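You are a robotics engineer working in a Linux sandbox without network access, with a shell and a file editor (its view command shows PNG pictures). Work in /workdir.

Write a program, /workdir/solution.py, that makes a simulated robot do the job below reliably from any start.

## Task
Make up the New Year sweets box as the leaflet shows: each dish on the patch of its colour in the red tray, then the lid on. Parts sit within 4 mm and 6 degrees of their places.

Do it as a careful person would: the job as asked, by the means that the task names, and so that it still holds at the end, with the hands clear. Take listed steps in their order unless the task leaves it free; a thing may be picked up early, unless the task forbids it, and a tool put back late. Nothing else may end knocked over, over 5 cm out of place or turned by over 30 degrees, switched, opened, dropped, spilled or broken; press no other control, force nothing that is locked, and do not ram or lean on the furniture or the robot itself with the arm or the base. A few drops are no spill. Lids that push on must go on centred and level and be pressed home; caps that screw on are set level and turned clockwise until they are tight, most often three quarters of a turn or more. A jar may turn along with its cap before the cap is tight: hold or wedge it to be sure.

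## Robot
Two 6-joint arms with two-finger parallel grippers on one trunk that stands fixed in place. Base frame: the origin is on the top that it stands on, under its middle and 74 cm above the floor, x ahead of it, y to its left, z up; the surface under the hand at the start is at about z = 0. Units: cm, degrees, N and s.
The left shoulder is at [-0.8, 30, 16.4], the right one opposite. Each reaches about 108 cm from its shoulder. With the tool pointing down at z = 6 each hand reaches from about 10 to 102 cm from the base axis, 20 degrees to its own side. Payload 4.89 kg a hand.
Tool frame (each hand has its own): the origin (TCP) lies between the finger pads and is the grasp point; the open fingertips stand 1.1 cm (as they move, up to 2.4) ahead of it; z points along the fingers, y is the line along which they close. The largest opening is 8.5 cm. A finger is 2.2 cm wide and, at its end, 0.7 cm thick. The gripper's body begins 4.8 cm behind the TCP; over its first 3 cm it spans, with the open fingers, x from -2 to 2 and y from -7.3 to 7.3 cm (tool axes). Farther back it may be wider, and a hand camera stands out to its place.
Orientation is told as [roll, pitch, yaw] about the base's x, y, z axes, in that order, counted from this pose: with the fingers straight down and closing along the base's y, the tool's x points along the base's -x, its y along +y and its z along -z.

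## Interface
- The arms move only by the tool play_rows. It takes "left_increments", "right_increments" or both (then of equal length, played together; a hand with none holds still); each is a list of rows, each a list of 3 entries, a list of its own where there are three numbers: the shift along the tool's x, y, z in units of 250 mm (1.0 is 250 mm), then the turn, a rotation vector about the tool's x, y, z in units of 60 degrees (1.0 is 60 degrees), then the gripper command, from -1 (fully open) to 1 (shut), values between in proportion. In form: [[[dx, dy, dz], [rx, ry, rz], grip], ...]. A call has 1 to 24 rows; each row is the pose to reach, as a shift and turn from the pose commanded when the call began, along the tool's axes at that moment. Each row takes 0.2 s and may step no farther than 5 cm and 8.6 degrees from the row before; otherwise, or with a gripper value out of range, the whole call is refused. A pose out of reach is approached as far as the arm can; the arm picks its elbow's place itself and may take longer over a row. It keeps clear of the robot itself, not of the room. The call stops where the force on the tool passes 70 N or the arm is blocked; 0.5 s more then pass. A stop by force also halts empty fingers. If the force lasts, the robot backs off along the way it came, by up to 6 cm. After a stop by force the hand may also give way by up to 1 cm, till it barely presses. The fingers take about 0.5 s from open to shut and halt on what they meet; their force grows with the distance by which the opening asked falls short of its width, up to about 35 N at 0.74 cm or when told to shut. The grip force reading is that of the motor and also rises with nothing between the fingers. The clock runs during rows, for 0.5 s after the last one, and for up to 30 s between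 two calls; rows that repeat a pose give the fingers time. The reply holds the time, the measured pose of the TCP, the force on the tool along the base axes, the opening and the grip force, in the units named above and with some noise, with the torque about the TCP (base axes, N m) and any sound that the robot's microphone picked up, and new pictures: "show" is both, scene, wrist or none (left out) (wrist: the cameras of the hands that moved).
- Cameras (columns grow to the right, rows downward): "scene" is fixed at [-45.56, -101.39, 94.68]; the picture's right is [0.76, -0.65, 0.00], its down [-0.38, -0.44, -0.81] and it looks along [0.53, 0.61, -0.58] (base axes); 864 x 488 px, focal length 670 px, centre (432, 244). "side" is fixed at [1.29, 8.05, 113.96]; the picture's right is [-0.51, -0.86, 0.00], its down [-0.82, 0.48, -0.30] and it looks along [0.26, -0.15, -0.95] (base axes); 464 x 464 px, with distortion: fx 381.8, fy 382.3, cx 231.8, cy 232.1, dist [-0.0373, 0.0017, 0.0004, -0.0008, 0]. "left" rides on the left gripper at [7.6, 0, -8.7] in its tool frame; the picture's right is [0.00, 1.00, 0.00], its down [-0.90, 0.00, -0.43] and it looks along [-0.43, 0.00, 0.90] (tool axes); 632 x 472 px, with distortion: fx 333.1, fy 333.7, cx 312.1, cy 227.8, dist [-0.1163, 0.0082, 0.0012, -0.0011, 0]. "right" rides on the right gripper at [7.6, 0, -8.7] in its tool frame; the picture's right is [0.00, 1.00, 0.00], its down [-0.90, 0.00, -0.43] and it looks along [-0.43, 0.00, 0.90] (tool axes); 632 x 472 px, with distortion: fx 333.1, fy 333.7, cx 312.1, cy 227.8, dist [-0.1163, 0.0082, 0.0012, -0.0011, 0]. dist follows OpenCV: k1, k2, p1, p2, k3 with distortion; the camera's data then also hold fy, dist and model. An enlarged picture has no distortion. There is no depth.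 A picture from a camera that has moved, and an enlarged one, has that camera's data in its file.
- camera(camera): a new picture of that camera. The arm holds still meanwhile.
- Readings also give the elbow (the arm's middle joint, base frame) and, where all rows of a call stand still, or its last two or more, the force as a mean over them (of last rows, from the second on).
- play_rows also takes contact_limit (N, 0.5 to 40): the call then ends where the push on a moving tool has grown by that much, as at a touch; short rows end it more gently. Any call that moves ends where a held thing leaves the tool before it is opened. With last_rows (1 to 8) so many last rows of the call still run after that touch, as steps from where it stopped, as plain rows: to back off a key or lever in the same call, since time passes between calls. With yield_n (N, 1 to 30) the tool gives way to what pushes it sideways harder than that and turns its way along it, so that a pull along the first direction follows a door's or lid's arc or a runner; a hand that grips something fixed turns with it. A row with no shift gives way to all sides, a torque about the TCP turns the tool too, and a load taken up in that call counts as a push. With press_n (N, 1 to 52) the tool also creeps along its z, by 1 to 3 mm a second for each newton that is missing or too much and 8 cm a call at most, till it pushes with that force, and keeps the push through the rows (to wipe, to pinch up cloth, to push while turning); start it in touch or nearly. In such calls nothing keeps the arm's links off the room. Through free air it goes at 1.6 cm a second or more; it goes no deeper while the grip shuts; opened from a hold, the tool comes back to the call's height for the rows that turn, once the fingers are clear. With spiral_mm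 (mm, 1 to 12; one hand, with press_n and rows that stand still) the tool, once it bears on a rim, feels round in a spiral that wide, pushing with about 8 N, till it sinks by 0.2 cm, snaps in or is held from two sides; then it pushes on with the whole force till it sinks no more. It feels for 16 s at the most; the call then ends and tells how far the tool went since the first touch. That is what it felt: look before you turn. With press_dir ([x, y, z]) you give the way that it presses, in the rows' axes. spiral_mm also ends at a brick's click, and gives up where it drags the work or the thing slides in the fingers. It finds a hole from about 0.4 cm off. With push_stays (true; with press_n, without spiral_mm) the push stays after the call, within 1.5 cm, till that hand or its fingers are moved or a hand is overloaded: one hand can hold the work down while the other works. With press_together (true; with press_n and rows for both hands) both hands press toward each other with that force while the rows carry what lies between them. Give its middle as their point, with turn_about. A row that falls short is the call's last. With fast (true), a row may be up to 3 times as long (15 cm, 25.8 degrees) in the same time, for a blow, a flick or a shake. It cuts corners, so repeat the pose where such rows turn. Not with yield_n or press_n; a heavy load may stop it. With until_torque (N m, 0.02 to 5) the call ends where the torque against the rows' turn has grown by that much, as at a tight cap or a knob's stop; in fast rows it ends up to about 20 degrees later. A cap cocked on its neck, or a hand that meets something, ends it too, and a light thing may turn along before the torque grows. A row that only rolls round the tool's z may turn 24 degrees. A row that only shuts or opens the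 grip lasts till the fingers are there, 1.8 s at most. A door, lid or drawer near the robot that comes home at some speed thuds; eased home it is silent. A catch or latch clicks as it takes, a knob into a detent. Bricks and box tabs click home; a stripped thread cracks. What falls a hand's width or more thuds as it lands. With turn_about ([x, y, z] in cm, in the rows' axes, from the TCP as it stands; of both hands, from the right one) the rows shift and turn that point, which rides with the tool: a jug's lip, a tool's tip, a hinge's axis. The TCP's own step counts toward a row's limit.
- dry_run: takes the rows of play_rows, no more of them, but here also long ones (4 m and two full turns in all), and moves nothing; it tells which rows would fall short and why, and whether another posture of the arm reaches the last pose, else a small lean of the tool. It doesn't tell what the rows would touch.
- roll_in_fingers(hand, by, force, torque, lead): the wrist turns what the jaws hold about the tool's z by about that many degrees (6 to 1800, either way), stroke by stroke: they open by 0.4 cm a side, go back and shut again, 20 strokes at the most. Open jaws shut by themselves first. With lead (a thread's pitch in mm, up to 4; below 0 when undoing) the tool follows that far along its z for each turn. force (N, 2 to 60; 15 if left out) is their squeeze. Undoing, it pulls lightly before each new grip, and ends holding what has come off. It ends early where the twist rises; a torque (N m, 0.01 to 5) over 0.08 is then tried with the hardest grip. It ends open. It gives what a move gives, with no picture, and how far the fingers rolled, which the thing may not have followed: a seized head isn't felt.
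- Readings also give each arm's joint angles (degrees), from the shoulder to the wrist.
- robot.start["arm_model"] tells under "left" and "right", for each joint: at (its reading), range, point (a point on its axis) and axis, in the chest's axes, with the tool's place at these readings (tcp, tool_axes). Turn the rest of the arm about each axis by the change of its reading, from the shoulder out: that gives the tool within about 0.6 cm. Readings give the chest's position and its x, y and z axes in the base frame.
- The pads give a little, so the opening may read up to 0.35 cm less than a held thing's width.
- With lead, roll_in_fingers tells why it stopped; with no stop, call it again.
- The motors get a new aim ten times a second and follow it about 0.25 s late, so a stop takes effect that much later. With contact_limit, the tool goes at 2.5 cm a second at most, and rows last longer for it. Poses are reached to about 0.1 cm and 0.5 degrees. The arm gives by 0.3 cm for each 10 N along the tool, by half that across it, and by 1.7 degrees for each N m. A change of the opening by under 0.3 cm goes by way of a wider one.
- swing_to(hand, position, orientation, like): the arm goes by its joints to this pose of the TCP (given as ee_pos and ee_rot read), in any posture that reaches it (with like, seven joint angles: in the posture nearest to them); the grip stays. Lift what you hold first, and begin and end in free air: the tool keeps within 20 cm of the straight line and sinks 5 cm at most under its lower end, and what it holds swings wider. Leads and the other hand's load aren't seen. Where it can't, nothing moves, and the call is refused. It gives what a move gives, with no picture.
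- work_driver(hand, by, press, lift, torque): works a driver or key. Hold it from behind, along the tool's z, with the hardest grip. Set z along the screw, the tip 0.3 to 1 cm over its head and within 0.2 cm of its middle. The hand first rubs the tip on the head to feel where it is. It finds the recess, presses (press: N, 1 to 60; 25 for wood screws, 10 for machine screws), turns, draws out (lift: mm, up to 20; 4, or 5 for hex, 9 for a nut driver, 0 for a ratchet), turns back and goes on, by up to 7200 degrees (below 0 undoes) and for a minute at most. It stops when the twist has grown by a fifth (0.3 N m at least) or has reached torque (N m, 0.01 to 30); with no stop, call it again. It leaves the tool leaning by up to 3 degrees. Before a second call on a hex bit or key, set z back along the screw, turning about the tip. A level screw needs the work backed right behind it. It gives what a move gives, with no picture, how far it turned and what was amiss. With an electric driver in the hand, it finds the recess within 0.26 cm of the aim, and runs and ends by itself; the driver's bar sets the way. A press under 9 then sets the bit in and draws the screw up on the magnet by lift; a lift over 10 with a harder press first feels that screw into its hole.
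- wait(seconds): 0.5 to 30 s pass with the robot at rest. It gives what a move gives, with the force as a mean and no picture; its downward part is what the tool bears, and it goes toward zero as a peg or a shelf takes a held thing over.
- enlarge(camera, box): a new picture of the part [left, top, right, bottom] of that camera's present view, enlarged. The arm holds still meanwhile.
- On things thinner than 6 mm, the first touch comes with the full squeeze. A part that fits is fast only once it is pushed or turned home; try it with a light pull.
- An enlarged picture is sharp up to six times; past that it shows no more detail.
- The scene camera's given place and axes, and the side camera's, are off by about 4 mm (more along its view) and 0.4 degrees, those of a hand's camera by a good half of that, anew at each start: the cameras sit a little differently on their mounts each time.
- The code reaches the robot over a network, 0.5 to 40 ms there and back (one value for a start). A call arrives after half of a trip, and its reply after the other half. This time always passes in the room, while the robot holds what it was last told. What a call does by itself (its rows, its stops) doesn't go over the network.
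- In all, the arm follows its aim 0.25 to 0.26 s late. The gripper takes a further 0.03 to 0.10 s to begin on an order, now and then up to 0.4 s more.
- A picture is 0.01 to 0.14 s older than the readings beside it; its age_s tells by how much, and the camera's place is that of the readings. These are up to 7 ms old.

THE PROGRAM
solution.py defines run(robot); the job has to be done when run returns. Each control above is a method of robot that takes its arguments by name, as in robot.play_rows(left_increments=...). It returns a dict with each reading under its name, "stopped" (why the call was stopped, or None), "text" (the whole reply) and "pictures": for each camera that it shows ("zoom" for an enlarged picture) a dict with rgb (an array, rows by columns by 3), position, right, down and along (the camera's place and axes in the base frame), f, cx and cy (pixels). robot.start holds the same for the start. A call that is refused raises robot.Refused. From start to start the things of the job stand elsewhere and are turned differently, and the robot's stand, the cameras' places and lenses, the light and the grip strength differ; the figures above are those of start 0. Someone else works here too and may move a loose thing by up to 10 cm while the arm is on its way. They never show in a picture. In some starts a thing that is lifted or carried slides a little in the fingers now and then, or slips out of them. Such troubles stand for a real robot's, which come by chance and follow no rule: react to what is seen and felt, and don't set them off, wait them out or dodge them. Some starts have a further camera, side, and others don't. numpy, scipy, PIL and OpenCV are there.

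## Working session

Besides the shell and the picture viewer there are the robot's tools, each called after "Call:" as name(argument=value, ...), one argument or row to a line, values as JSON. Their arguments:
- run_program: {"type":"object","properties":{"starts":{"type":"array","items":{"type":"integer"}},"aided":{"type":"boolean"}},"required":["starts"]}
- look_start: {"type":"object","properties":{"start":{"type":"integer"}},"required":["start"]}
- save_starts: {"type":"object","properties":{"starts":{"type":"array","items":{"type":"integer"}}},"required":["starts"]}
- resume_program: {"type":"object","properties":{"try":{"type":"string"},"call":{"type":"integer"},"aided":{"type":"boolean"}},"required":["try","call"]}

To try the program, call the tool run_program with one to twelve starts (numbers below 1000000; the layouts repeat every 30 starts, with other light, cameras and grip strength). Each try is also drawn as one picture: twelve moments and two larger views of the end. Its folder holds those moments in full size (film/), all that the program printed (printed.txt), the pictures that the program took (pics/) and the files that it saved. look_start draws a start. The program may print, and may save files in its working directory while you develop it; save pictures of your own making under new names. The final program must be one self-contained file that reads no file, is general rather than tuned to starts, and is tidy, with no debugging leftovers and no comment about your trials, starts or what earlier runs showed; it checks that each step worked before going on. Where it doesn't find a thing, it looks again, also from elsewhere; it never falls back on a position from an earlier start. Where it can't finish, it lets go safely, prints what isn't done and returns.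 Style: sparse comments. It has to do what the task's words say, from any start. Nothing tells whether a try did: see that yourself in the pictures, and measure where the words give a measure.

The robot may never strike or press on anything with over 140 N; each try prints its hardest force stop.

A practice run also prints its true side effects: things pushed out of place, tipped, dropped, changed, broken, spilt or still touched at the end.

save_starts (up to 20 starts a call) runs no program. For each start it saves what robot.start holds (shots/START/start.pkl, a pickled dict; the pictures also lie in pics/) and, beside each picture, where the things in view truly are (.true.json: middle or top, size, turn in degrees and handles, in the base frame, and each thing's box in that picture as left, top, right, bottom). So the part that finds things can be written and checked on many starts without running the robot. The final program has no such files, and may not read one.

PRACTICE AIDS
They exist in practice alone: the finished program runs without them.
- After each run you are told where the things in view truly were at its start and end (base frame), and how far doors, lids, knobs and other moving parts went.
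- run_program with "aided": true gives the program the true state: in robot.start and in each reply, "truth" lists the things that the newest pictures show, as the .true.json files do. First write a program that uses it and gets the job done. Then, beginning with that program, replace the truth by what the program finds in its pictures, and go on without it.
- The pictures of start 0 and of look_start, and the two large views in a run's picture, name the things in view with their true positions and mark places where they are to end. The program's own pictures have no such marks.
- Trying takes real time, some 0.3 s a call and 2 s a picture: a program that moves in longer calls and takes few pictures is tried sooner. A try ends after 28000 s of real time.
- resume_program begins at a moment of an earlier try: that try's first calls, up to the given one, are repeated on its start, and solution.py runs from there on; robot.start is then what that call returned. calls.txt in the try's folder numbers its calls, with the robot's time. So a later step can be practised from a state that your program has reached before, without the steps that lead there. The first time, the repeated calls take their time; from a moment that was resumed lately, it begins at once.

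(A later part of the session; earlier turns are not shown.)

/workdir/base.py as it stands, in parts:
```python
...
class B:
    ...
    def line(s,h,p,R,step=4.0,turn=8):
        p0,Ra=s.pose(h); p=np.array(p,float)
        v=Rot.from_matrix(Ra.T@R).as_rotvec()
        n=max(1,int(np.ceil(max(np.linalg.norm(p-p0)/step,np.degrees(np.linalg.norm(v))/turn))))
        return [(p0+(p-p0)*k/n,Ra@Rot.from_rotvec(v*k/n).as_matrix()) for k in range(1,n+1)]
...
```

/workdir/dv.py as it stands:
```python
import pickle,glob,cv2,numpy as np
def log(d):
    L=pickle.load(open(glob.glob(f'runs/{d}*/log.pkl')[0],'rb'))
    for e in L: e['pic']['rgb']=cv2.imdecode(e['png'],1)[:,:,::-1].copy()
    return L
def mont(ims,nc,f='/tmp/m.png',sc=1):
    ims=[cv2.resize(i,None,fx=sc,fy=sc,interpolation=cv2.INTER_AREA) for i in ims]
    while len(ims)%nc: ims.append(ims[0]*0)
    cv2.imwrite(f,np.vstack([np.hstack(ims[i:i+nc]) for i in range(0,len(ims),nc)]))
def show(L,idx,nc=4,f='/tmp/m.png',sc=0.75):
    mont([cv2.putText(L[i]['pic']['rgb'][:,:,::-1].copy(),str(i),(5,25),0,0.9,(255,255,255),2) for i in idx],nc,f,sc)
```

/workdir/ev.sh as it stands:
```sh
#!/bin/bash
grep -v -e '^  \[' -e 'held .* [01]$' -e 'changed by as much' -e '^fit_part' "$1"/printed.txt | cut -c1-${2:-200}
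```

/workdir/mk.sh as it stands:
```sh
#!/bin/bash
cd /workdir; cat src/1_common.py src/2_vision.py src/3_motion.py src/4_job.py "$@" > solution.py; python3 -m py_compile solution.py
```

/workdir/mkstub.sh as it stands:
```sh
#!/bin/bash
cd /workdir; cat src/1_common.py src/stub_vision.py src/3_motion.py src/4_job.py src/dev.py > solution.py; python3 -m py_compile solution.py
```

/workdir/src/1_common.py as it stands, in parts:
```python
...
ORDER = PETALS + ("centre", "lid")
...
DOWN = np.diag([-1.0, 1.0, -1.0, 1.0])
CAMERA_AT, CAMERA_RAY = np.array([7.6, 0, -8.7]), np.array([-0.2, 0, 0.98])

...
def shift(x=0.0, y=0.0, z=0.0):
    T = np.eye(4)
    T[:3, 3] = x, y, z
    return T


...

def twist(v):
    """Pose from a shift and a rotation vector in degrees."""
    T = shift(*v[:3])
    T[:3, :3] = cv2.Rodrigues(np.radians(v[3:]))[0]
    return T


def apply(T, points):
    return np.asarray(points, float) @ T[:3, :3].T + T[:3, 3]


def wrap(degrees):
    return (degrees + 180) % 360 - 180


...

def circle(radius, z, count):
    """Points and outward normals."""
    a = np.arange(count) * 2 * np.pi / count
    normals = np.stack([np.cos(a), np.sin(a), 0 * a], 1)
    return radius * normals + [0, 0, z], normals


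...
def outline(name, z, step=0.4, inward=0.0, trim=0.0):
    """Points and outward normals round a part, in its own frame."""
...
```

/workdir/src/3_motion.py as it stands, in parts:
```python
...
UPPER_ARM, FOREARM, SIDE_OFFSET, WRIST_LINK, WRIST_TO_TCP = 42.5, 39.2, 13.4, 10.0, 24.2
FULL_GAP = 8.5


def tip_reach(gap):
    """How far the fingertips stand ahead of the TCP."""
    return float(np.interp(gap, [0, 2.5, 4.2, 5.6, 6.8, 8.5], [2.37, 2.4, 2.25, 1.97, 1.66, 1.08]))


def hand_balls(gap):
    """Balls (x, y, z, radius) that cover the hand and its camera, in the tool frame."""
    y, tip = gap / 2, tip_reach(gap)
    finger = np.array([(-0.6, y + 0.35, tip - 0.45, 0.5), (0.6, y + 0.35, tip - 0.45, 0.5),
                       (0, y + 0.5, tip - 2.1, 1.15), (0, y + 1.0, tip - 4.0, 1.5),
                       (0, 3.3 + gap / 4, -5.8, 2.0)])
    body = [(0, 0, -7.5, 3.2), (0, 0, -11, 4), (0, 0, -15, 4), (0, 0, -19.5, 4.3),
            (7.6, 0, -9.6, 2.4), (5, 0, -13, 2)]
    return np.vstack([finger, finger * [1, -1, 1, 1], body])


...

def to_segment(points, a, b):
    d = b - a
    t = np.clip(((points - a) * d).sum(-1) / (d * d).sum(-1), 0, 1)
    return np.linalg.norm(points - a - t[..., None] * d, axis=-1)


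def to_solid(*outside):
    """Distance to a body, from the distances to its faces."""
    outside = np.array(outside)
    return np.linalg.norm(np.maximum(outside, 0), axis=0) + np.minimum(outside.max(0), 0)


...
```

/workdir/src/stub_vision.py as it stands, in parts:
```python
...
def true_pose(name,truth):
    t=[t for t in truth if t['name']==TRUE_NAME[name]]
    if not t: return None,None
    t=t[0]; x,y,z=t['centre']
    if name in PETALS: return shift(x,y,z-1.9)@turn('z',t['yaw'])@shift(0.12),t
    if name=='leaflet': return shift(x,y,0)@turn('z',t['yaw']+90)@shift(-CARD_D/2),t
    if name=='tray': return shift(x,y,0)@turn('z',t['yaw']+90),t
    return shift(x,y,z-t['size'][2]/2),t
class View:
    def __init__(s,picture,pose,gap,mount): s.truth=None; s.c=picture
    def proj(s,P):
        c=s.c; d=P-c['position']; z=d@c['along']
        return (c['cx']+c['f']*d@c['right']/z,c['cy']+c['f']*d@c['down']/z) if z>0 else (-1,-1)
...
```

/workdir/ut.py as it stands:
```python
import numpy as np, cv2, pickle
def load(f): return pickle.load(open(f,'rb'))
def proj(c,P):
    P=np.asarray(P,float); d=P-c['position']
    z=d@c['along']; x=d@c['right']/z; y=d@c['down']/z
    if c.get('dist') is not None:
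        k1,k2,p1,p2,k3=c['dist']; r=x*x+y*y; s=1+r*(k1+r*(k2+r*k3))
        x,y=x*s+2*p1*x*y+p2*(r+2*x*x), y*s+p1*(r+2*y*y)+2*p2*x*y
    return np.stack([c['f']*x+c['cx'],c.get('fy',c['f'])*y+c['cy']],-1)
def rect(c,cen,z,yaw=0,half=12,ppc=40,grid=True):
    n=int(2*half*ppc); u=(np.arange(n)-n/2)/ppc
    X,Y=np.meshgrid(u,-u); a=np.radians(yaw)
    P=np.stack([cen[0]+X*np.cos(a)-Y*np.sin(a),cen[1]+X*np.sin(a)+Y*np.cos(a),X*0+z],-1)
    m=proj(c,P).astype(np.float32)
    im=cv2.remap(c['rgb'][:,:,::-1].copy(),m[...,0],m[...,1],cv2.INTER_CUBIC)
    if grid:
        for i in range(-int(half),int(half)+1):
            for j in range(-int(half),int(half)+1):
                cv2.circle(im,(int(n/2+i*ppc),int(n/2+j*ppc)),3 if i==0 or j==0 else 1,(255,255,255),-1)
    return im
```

View /tmp/m.png

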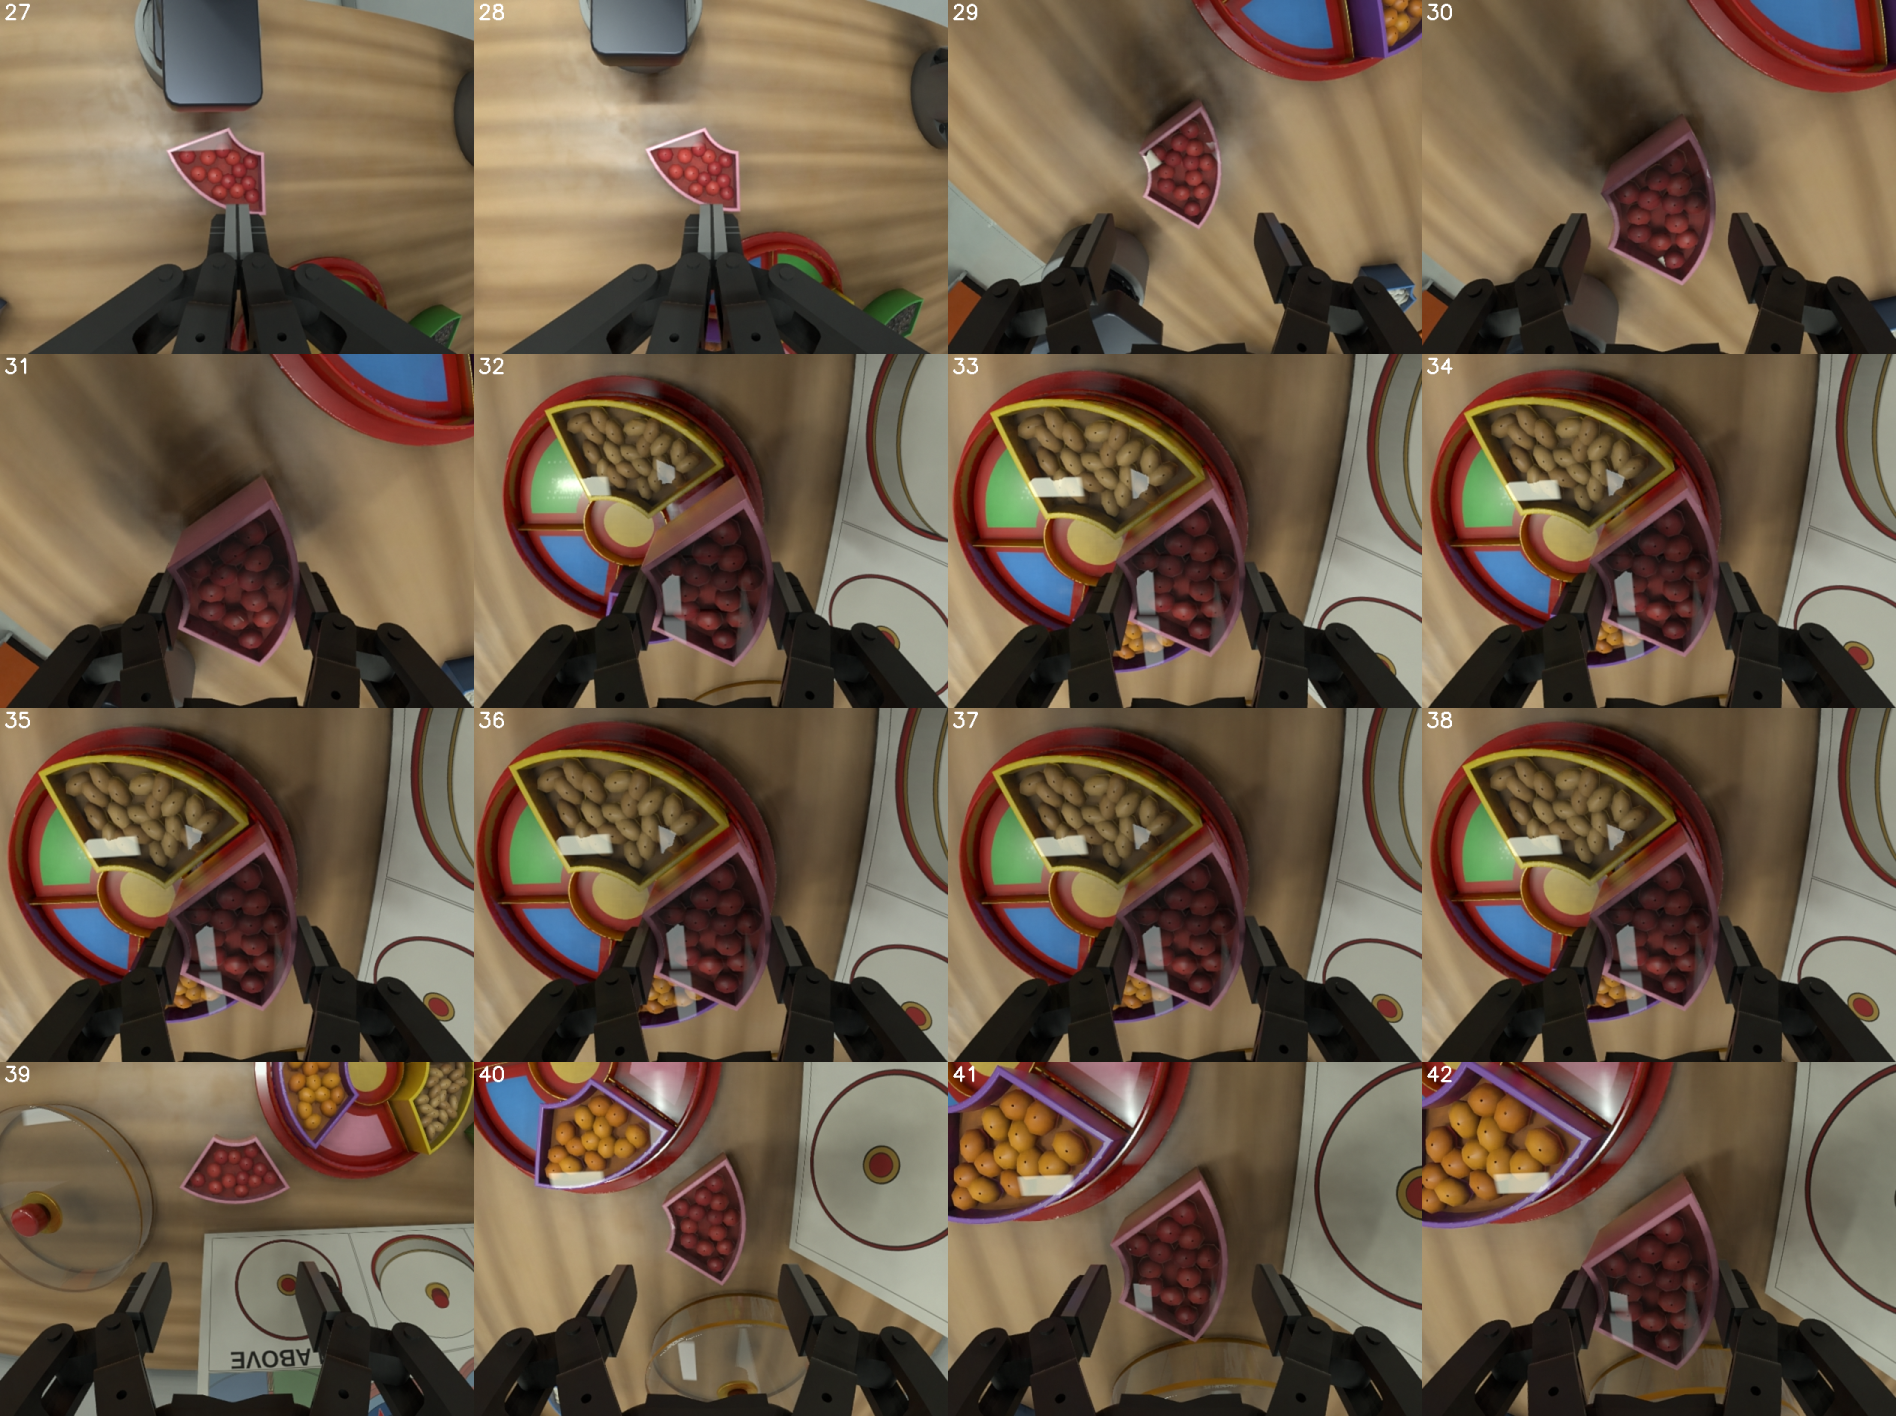

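```bash
cd /workdir
python3 - <<'EOF'
from dv import *
exec(''.join(open('src/'+f).read() for f in ('1_common.py','stub_vision.py')))
import ut
np.set_printoptions(precision=2,suppress=True,linewidth=200)
for run in ('013_start0','013_start6','013_start19','013_start26','013_start1','013_start8'):
    L=log(run)
    for arm in ('left','right'):
        W=[]
        for e in L:
            if e['arm']!=arm: continue
            im=e['pic']['rgb'][:260:4,::4].reshape(-1,3).astype(float)+1
            l=np.log(im); a=l[:,0]-l[:,1]; b=l[:,1]-l[:,2]
            m=(a>0.1)&(a<0.45)&(b>0.12)&(b<0.7)
            W.append([np.median(a[m]),np.median(b[m]),np.median(im[m,1]),m.mean()])
        W=np.array(W); print(run,arm,len(W),np.median(W,0),W.std(0),W.min(0),W.max(0))
EOF
```

```text
013_start0 left 18 [  0.25   0.39 121.     0.64] [0.01 0.02 9.55 0.16] [  0.22   0.33 102.     0.51] [  0.26   0.42 136.     0.97]
013_start0 right 46 [  0.23   0.36 102.5    0.8 ] [ 0.01  0.02 11.35  0.16] [ 0.21  0.32 78.    0.47] [  0.26   0.41 125.     0.97]
013_start6 left 47 [  0.17   0.31 115.     0.5 ] [ 0.01  0.02 18.01  0.16] [ 0.15  0.28 77.    0.4 ] [  0.21   0.36 145.     0.9 ]
013_start6 right 15 [  0.18   0.33 116.     0.55] [ 0.01  0.02 14.3   0.16] [ 0.16  0.3  85.    0.33] [  0.2    0.35 130.     0.84]
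013_start19 left 52 [  0.22   0.36 104.5    0.75] [ 0.01  0.02 12.33  0.15] [ 0.2   0.32 78.    0.48] [  0.25   0.41 135.     0.97]
013_start19 right 22 [  0.19   0.35 107.     0.67] [ 0.01  0.02 11.15  0.12] [ 0.17  0.3  77.    0.5 ] [  0.22   0.4  116.     0.89]
013_start26 left 31 [ 0.26  0.37 87.    0.79] [ 0.01  0.02 11.87  0.15] [ 0.22  0.3  67.    0.45] [  0.28   0.41 116.5    0.93]
013_start26 right 40 [  0.22   0.32 102.5    0.74] [ 0.01  0.02 10.6   0.17] [ 0.19  0.28 78.    0.42] [  0.25   0.37 124.     0.96]
013_start1 left 22 [  0.23   0.38 105.5    0.7 ] [ 0.01  0.03 13.43  0.15] [ 0.19  0.3  75.    0.51] [  0.25   0.41 128.     0.96]
013_start1 right 2 [  0.21   0.33 120.5    0.71] [0.   0.   5.5  0.06] [  0.21   0.32 115.     0.66] [  0.21   0.33 126.     0.77]
013_start8 left 12 [  0.13   0.23 104.     0.47] [0.01 0.01 7.8  0.1 ] [ 0.13  0.22 90.    0.34] [  0.14   0.25 115.     0.66]
013_start8 right 3 [  0.14   0.24 114.     0.53] [0.   0.01 6.13 0.07] [  0.14   0.22 107.     0.49] [  0.14   0.24 122.     0.65]
```

```bash
cd /workdir && cat > stat1.py <<'EOF'
from dv import *
exec(''.join(open('src/'+f).read() for f in ('1_common.py','stub_vision.py')))
import ut
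col={'purple':(200,0,160),'yellow':(0,230,230),'pink':(200,150,255),'blue':(255,100,0),'green':(0,200,0),'centre':(0,130,200),'lid':(0,0,255),'wood':(128,128,128)}
ims=[]
def chroma(p):
    l=np.log(p+8.); return np.stack([l[...,0]-l[...,1],l[...,1]-l[...,2]],-1)
for run in ('013_start0','013_start6','013_start19','013_start26','013_start1','013_start8'):
    L=log(run); im=np.zeros((600,600,3),np.uint8)
    cv2.line(im,(250,0),(250,600),(60,60,60)); cv2.line(im,(0,400),(600,400),(60,60,60))
    for e in L:
        rgb=e['pic']['rgb']; c=chroma(rgb[:260:4,::4].reshape(-1,3))
        m=(c[:,0]>0.08)&(c[:,0]<0.45)&(c[:,1]>0.12)&(c[:,1]<0.7); w=np.median(c[m],0)
        def put(p,n):
            for a,b in chroma(p)-w+[0.2,0.33]: cv2.circle(im,(int(250+a*200),int(400-b*200)),0,col[n],-1)
        for n in ORDER:
            T,t=true_pose(n,e['truth'])
            if T is None or t['tilt']>2: continue
            P=outline(n,3.8,0.3,0.13)[0] if n!='lid' else circle(0.9,7.2,30)[0]
            P=apply(T,P)
            if ((P-e['pic']['position'])@e['pic']['along']).min()<5 or np.linalg.norm(P[0]-e['pic']['position'])>30: continue
            uv=ut.proj(e['pic'],P).round().astype(int); ok=(uv[:,0]>0)&(uv[:,0]<632)&(uv[:,1]>0)&(uv[:,1]<260)
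            put(rgb[uv[ok,1],uv[ok,0]],n)
        put(rgb[5:260:40,200:420:40].reshape(-1,3),'wood')
    ims.append(im)
mont(ims,3)
EOF
python3 stat1.py
```

```text
(no output)
```

View /tmp/m.png

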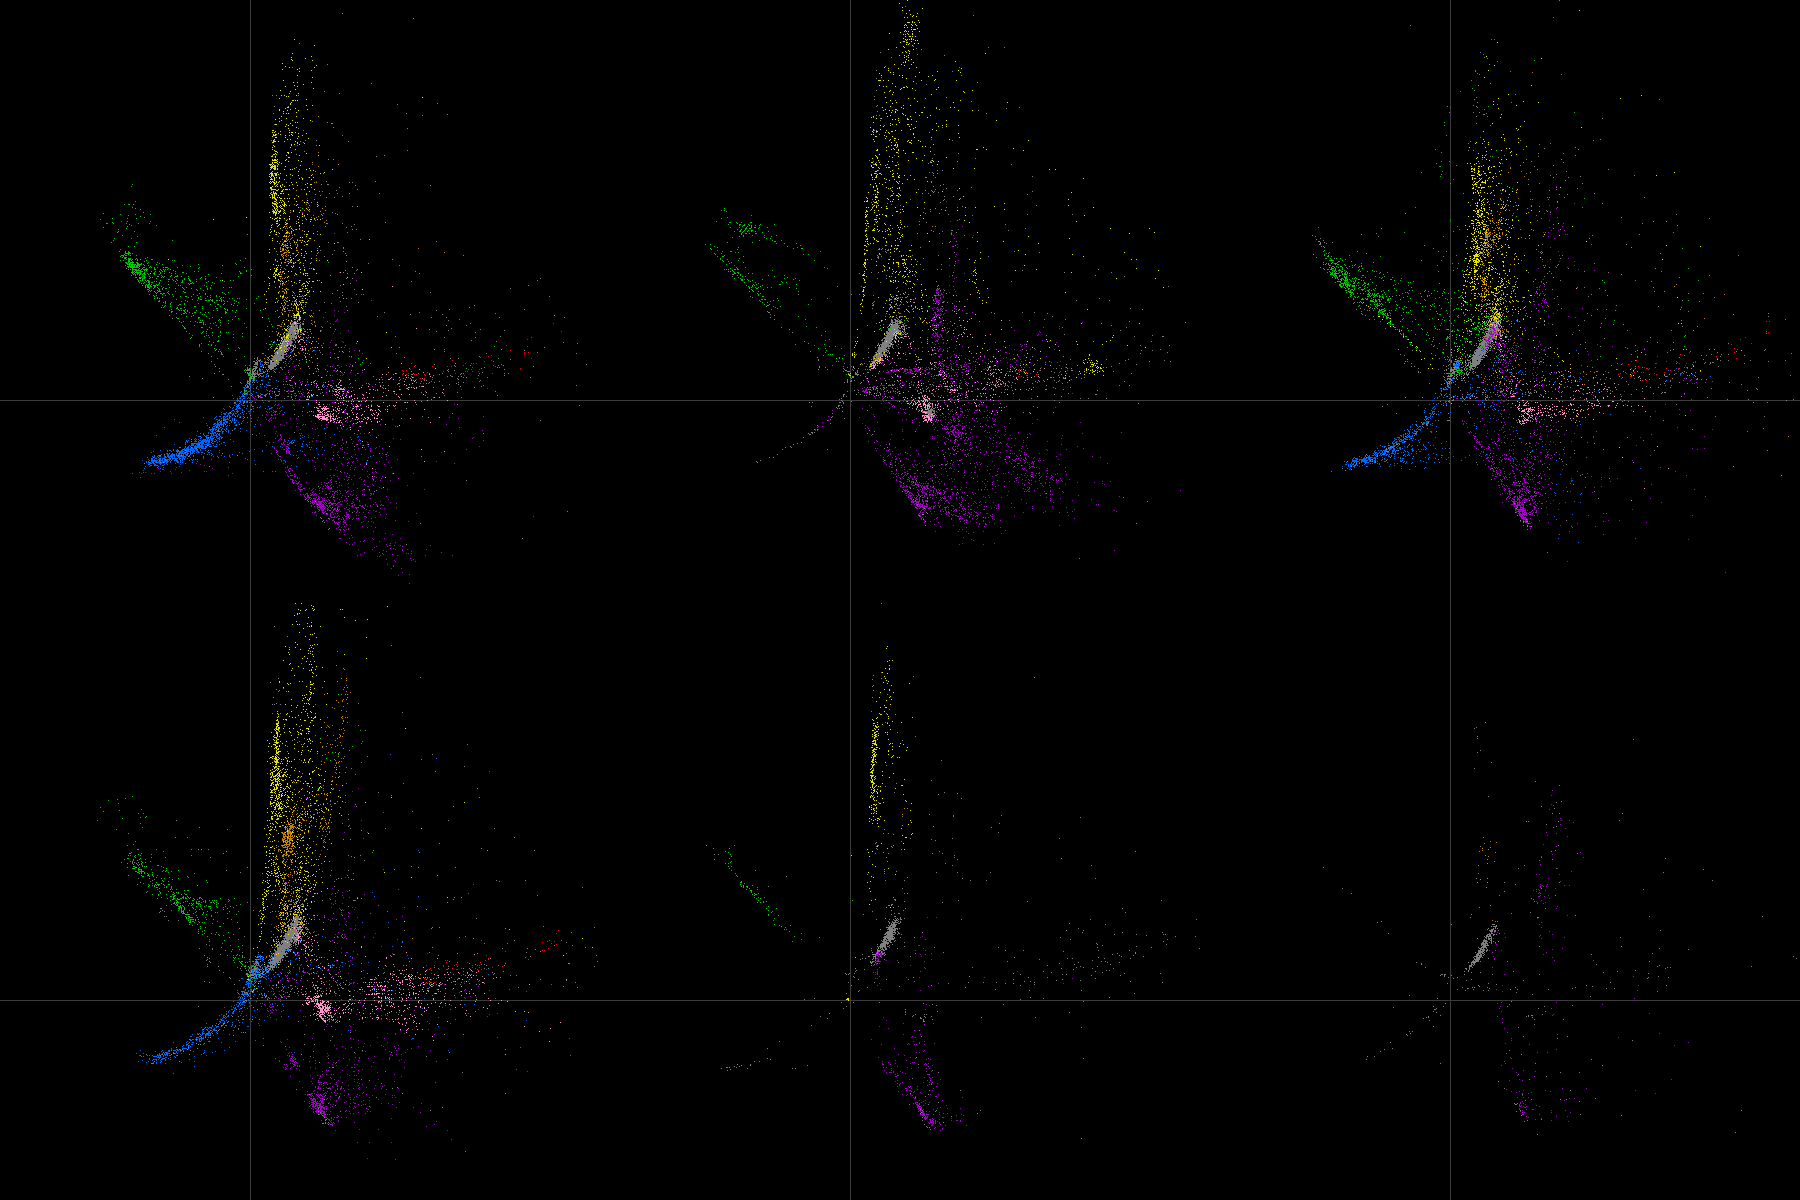

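```bash
cd /workdir && python3 - <<'EOF'
p='src/3_motion.py'
s=open(p).read()
a=s.index("def tip_reach"); b=s.index("def hand_balls")
tip=s[a:b]; s=s[:a]+s[b:]
s=s.replace("FULL_GAP = 8.5\n","")
open(p,'w').write(s)
p='src/1_common.py'
s=open(p).read()
s=s.replace("CAMERA_AT, CAMERA_RAY","FULL_GAP = 8.5\nCAMERA_AT, CAMERA_RAY")
s=s.replace("def circle(radius",tip+"def circle(radius")
s=s.replace('''def twist(v):
    """Pose from a shift and a rotation vector in degrees."""
    T = shift(*v[:3])
    T[:3, :3] = cv2.Rodrigues(np.radians(v[3:]))[0]
    return T


def apply(T, points):
    return np.asarray(points, float) @ T[:3, :3].T + T[:3, 3]
''','''def twist(v):
    """Pose from a shift and a rotation vector in degrees; a stack of them from a stack."""
    v = np.asarray(v, float)
    T = np.zeros(v.shape[:-1] + (4, 4))
    T[..., :3, :3] = Rotation.from_rotvec(v[..., 3:], degrees=True).as_matrix()
    T[..., :3, 3], T[..., 3, 3] = v[..., :3], 1
    return T


def apply(T, points):
    """The points moved by a pose, or by each of a stack of poses."""
    origin = T[:3, 3] if T.ndim == 2 else T[:, None, :3, 3]
    return np.asarray(points, float) @ np.swapaxes(T[..., :3, :3], -1, -2) + origin
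''')
open(p,'w').write(s)
EOF
cat > src/2_vision.py <<'EOF'


# ---------------------------------------------------------------- pictures

# Each colour is a stretch in the plane (log R/G, log G/B), with a tolerance.
COLOURS = {
    "green": ((-0.22, 0.35), (-0.8, 0.95), 0.17),
    "blue": ((-0.17, -0.12), (-0.9, -0.45), 0.13),
    "purple": ((0.2, -0.3), (0.55, -0.8), 0.14),
    "pink": ((0.28, -0.03), (0.55, 0.0), 0.1),
    "yellow": ((0.12, 0.75), (0.25, 2.4), 0.13),
    "gold": ((0.15, 0.68), (0.4, 1.8), 0.13),
    "red": ((0.75, 0.1), (2.0, 0.3), 0.2),
    "wood": ((0.15, 0.25), (0.25, 0.42), 0.06),
    "white": ((-0.03, 0.03), (0.03, 0.12), 0.05),
}
BORDER = 70


def chroma(rgb):
    logs = np.log(rgb + 8.0)
    return logs[..., :2] - logs[..., 1:]


def likeness(hue, colour):
    pale, deep, tolerance = COLOURS[colour]
    return np.exp(-0.5 * (to_segment(hue, np.float32(pale), np.float32(deep)) / tolerance) ** 2)


def box_corners(xs, ys, zs):
    return np.array(list(itertools.product(xs, ys, zs)))


def finger_hulls(gap):
    """Convex bodies, in the tool frame, that cover what the hand's camera sees of the hand."""
    y, tip = gap / 2, tip_reach(gap)
    pad = box_corners((-1.1, 1.1), (y, y + 0.7), (tip, tip - 3.8))
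    joint = box_corners((-1.4, 1.4), (y, y + 1.5), (tip - 3.3, tip - 5.5))
    knuckle = box_corners((-1.9, 1.9), (0.6 + gap / 8, 6.9), (-6.2, -7.0))
    hulls = [np.vstack([pad, pad[1::2] + [0, 0.6, 0.8]]), np.vstack([joint, knuckle])]
    return hulls + [hull * [1, -1, 1] for hull in hulls] + [box_corners((-3, 3.2), (-3.5, 3.5), (-5.6, -6.5))]


class View:
    """A hand camera's picture without its distortion and its colour cast."""

    def __init__(self, picture, tool, gap, mount):
        self.given = shift(*picture["position"])
        self.given[:3, :3] = np.transpose([picture[axis] for axis in ("right", "down", "along")])
        self.camera = self.given @ twist(mount)
        self.tool = tool
        lens = np.array([[picture["f"], 0, picture["cx"]],
                         [0, picture.get("fy", picture["f"]), picture["cy"]], [0, 0, 1]])
        plain = lens + [[0, 0, BORDER], [0, 0, BORDER], [0, 0, 0]]
        self.focal, self.centre = np.diag(plain)[:2], plain[:2, 2]
        rgb = picture["rgb"].astype(np.float32)
        size = rgb.shape[1] + 2 * BORDER, rgb.shape[0] + 2 * BORDER
        maps = cv2.initUndistortRectifyMap(lens, np.array(picture.get("dist", [0.0] * 5)), None,
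                                           plain, size, cv2.CV_32FC1)
        clear = cv2.remap(np.ones(rgb.shape[:2], np.uint8), *maps, cv2.INTER_NEAREST)
        for hull in finger_hulls(gap):
            cv2.fillConvexPoly(clear, cv2.convexHull(self.project(apply(tool, hull)).astype(np.int32)), 0)
        self.clear = cv2.erode(clear, np.ones((7, 7), np.uint8)).astype(np.float32)

        red, blue = np.moveaxis(chroma(rgb[::3, ::3]), -1, 0)
        wood = (red > 0.08) & (red < 0.4) & (blue > 0.15) & (blue < 0.6)
        if wood.mean() > 0.05:
            rgb *= np.exp(np.float32([0.2 - np.median(red[wood]), 0, np.median(blue[wood]) - 0.33]))
        self.rgb = np.maximum(cv2.remap(rgb, *maps, cv2.INTER_CUBIC, borderMode=cv2.BORDER_REPLICATE), 0)
        self.hue = chroma(cv2.GaussianBlur(self.rgb, (0, 0), 0.8))
        self.likenesses = {}

    @property
    def eye(self):
        return self.camera[:3, 3]

    def project(self, points, camera=None):
        camera = self.camera if camera is None else camera
        seen = (points - camera[:3, 3]) @ camera[:3, :3]
        return seen[..., :2] / np.maximum(seen[..., 2:], 0.5) * self.focal + self.centre

    def on_level(self, pixels, z):
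        """Where the rays through the pixels meet the level z."""
        rays = (np.asarray(pixels, float) - self.centre) / self.focal @ self.camera[:3, :2].T + self.camera[:3, 2]
        return self.eye + rays * (z - self.eye[2]) / np.minimum(rays[..., 2:], -0.05)

    def scale(self, point):
        """Pixels to a cm there."""
        return self.focal[0] / max(1.0, (point - self.eye) @ self.camera[:3, 2])

    def like(self, colour):
        if colour not in self.likenesses:
            self.likenesses[colour] = (likeness(self.hue, colour) * self.clear).astype(np.float32)
        return self.likenesses[colour]


def sample(image, pixels):
    """The image's values at a two-dimensional array of pixels."""
    return cv2.remap(image, pixels.astype(np.float32), None, cv2.INTER_LINEAR)
EOF
python3 - <<'EOF'
p='/workdir/src/3_motion.py'
s=open(p).read()
a=s.index("def to_segment"); b=s.index("def to_solid")
seg=s[a:b]; s=s[:a]+s[b:]
open(p,'w').write(s)
p='/workdir/src/1_common.py'
s=open(p).read()
s=s.replace("def tip_reach",seg+"def tip_reach")
open(p,'w').write(s)
EOF
cat > vz.py <<'EOF'
from dv import *
import time
exec(open('src/1_common.py').read())
_s=open('src/stub_vision.py').read(); exec(_s[:_s.index('class View')])
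exec(compile(open('src/2_vision.py').read(),'src/2_vision.py','exec'))
exec(compile(open('src/3_motion.py').read(),'src/3_motion.py','exec'))
np.set_printoptions(precision=2,suppress=True,linewidth=200)
def view(e,mount=None): return View(e['pic'],e['pose'],e['gap'],e['mount'] if mount is None else mount)
def bgr(v): return np.clip(v.rgb[:,:,::-1],0,255).astype(np.uint8).copy()
EOF
python3 - <<'EOF'
from vz import *
ims=[]
for run,idx in (('013_start6',(0,27,30,33)),('013_start0',(0,55,59,61)),('013_start8',(0,10,12,14))):
    L=log(run)
    for i in idx:
        t=time.time(); v=view(L[i]); t=time.time()-t; im=(bgr(v).astype(float)**0.7*255**0.3).astype(np.uint8)
        cs,_=cv2.findContours(v.clear.astype(np.uint8),cv2.RETR_LIST,cv2.CHAIN_APPROX_NONE); cv2.drawContours(im,cs,-1,(0,255,255),1); ims.append(im)
print(t); mont(ims,4,sc=0.62)
EOF
```

```text
0.07264828681945801
```

View /tmp/m.png

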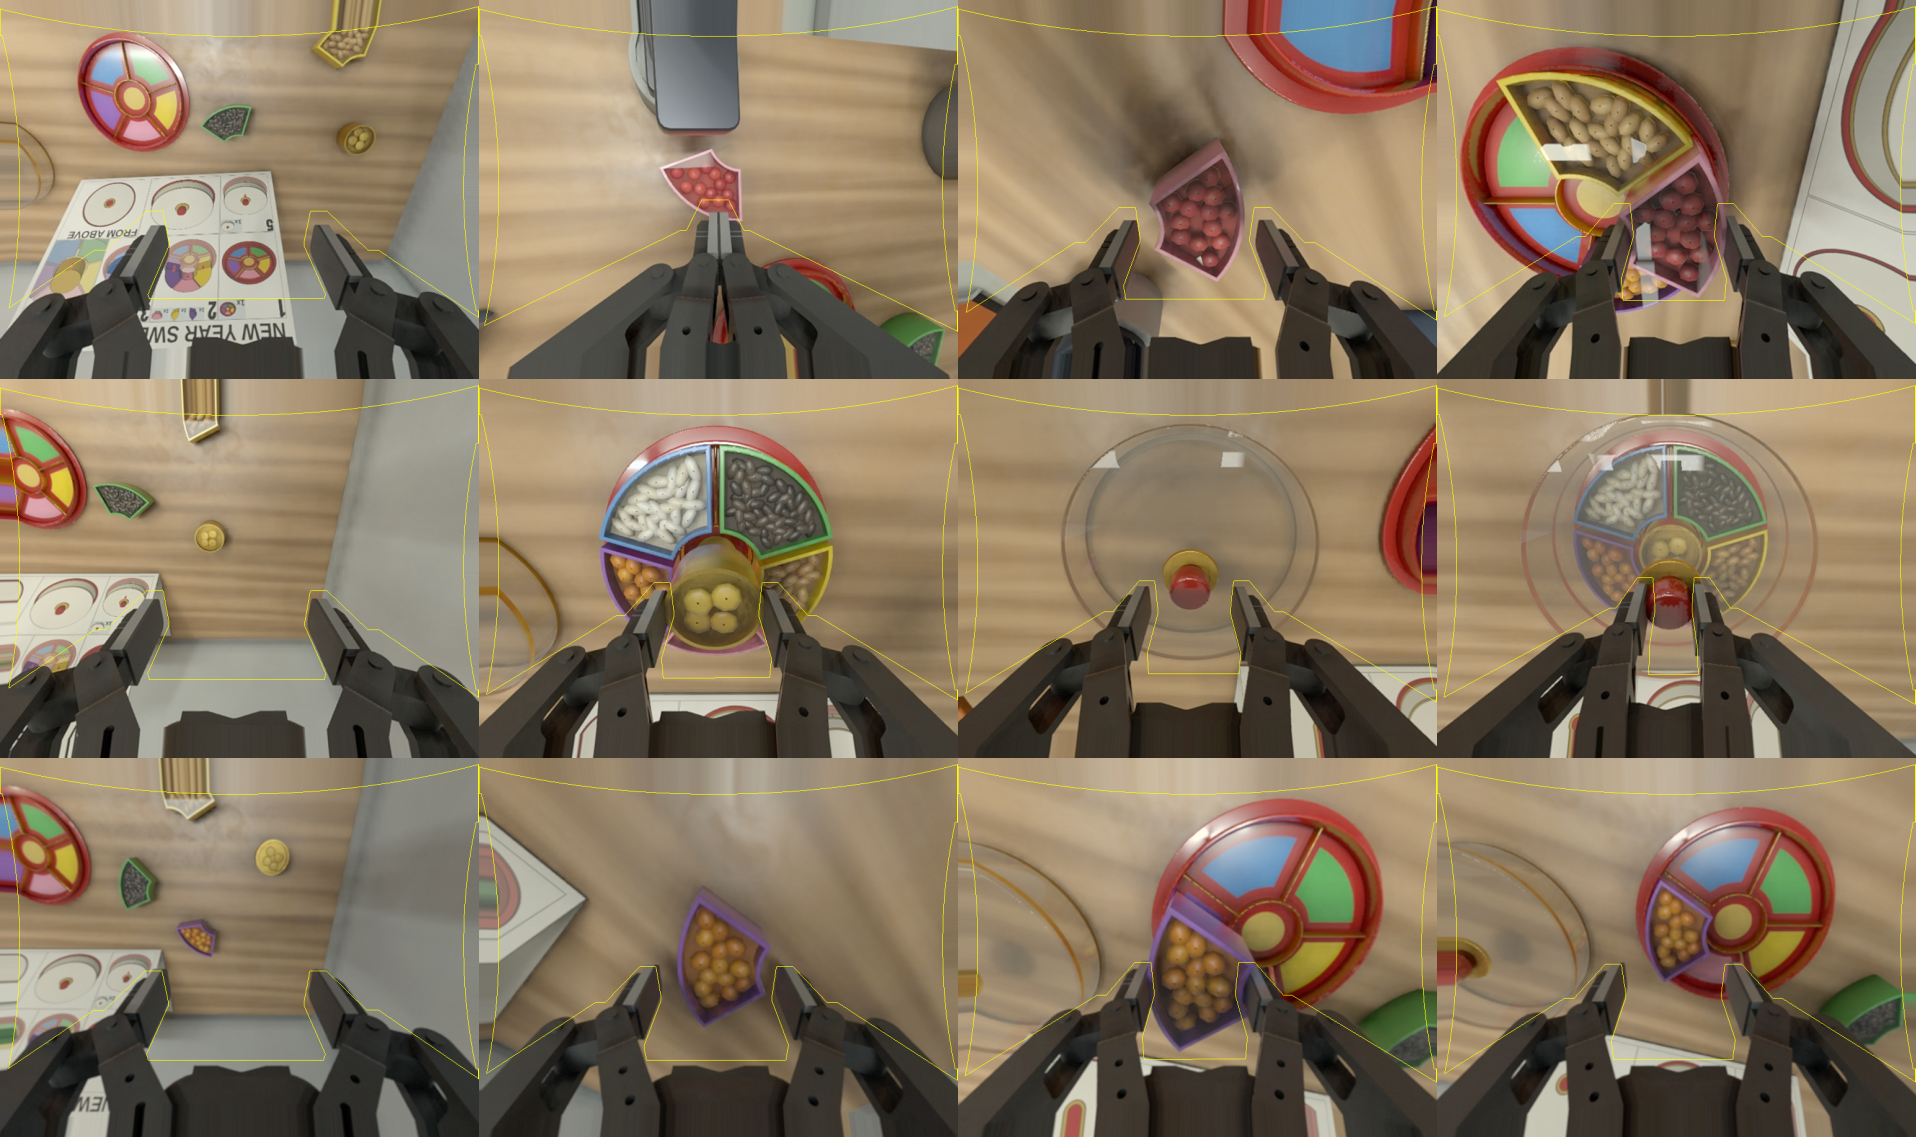

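```bash
cd /workdir; ls; cat mk.sh mkstub.sh; wc src/*
```

```text
__pycache__
base.py
base2.py
dv.py
e1.py
e2.py
e3.py
e4.py
e5.py
ev.sh
kin.py
lay.py
lay2.py
m1.py
m2.py
m3.py
m4.py
m5.py
m6.py
mk.sh
mkstub.sh
mont.py
offline.py
offline2.py
pics
runs
shots
solution.py
src
start0
stat1.py
ut.py
vz.py
#!/bin/bash
cd /workdir; cat src/1_common.py src/2_vision.py src/3_motion.py src/4_job.py "$@" > solution.py; python3 -m py_compile solution.py
#!/bin/bash
cd /workdir; cat src/1_common.py src/stub_vision.py src/3_motion.py src/4_job.py src/dev.py > solution.py; python3 -m py_compile solution.py
  130   645  4443 src/1_common.py
   99   511  4403 src/2_vision.py
  279  1660 13382 src/3_motion.py
  379  1965 17102 src/4_job.py
   42   129  2016 src/dev.py
   29   123  1547 src/stub_vision.py
  958  5033 42893 total
```

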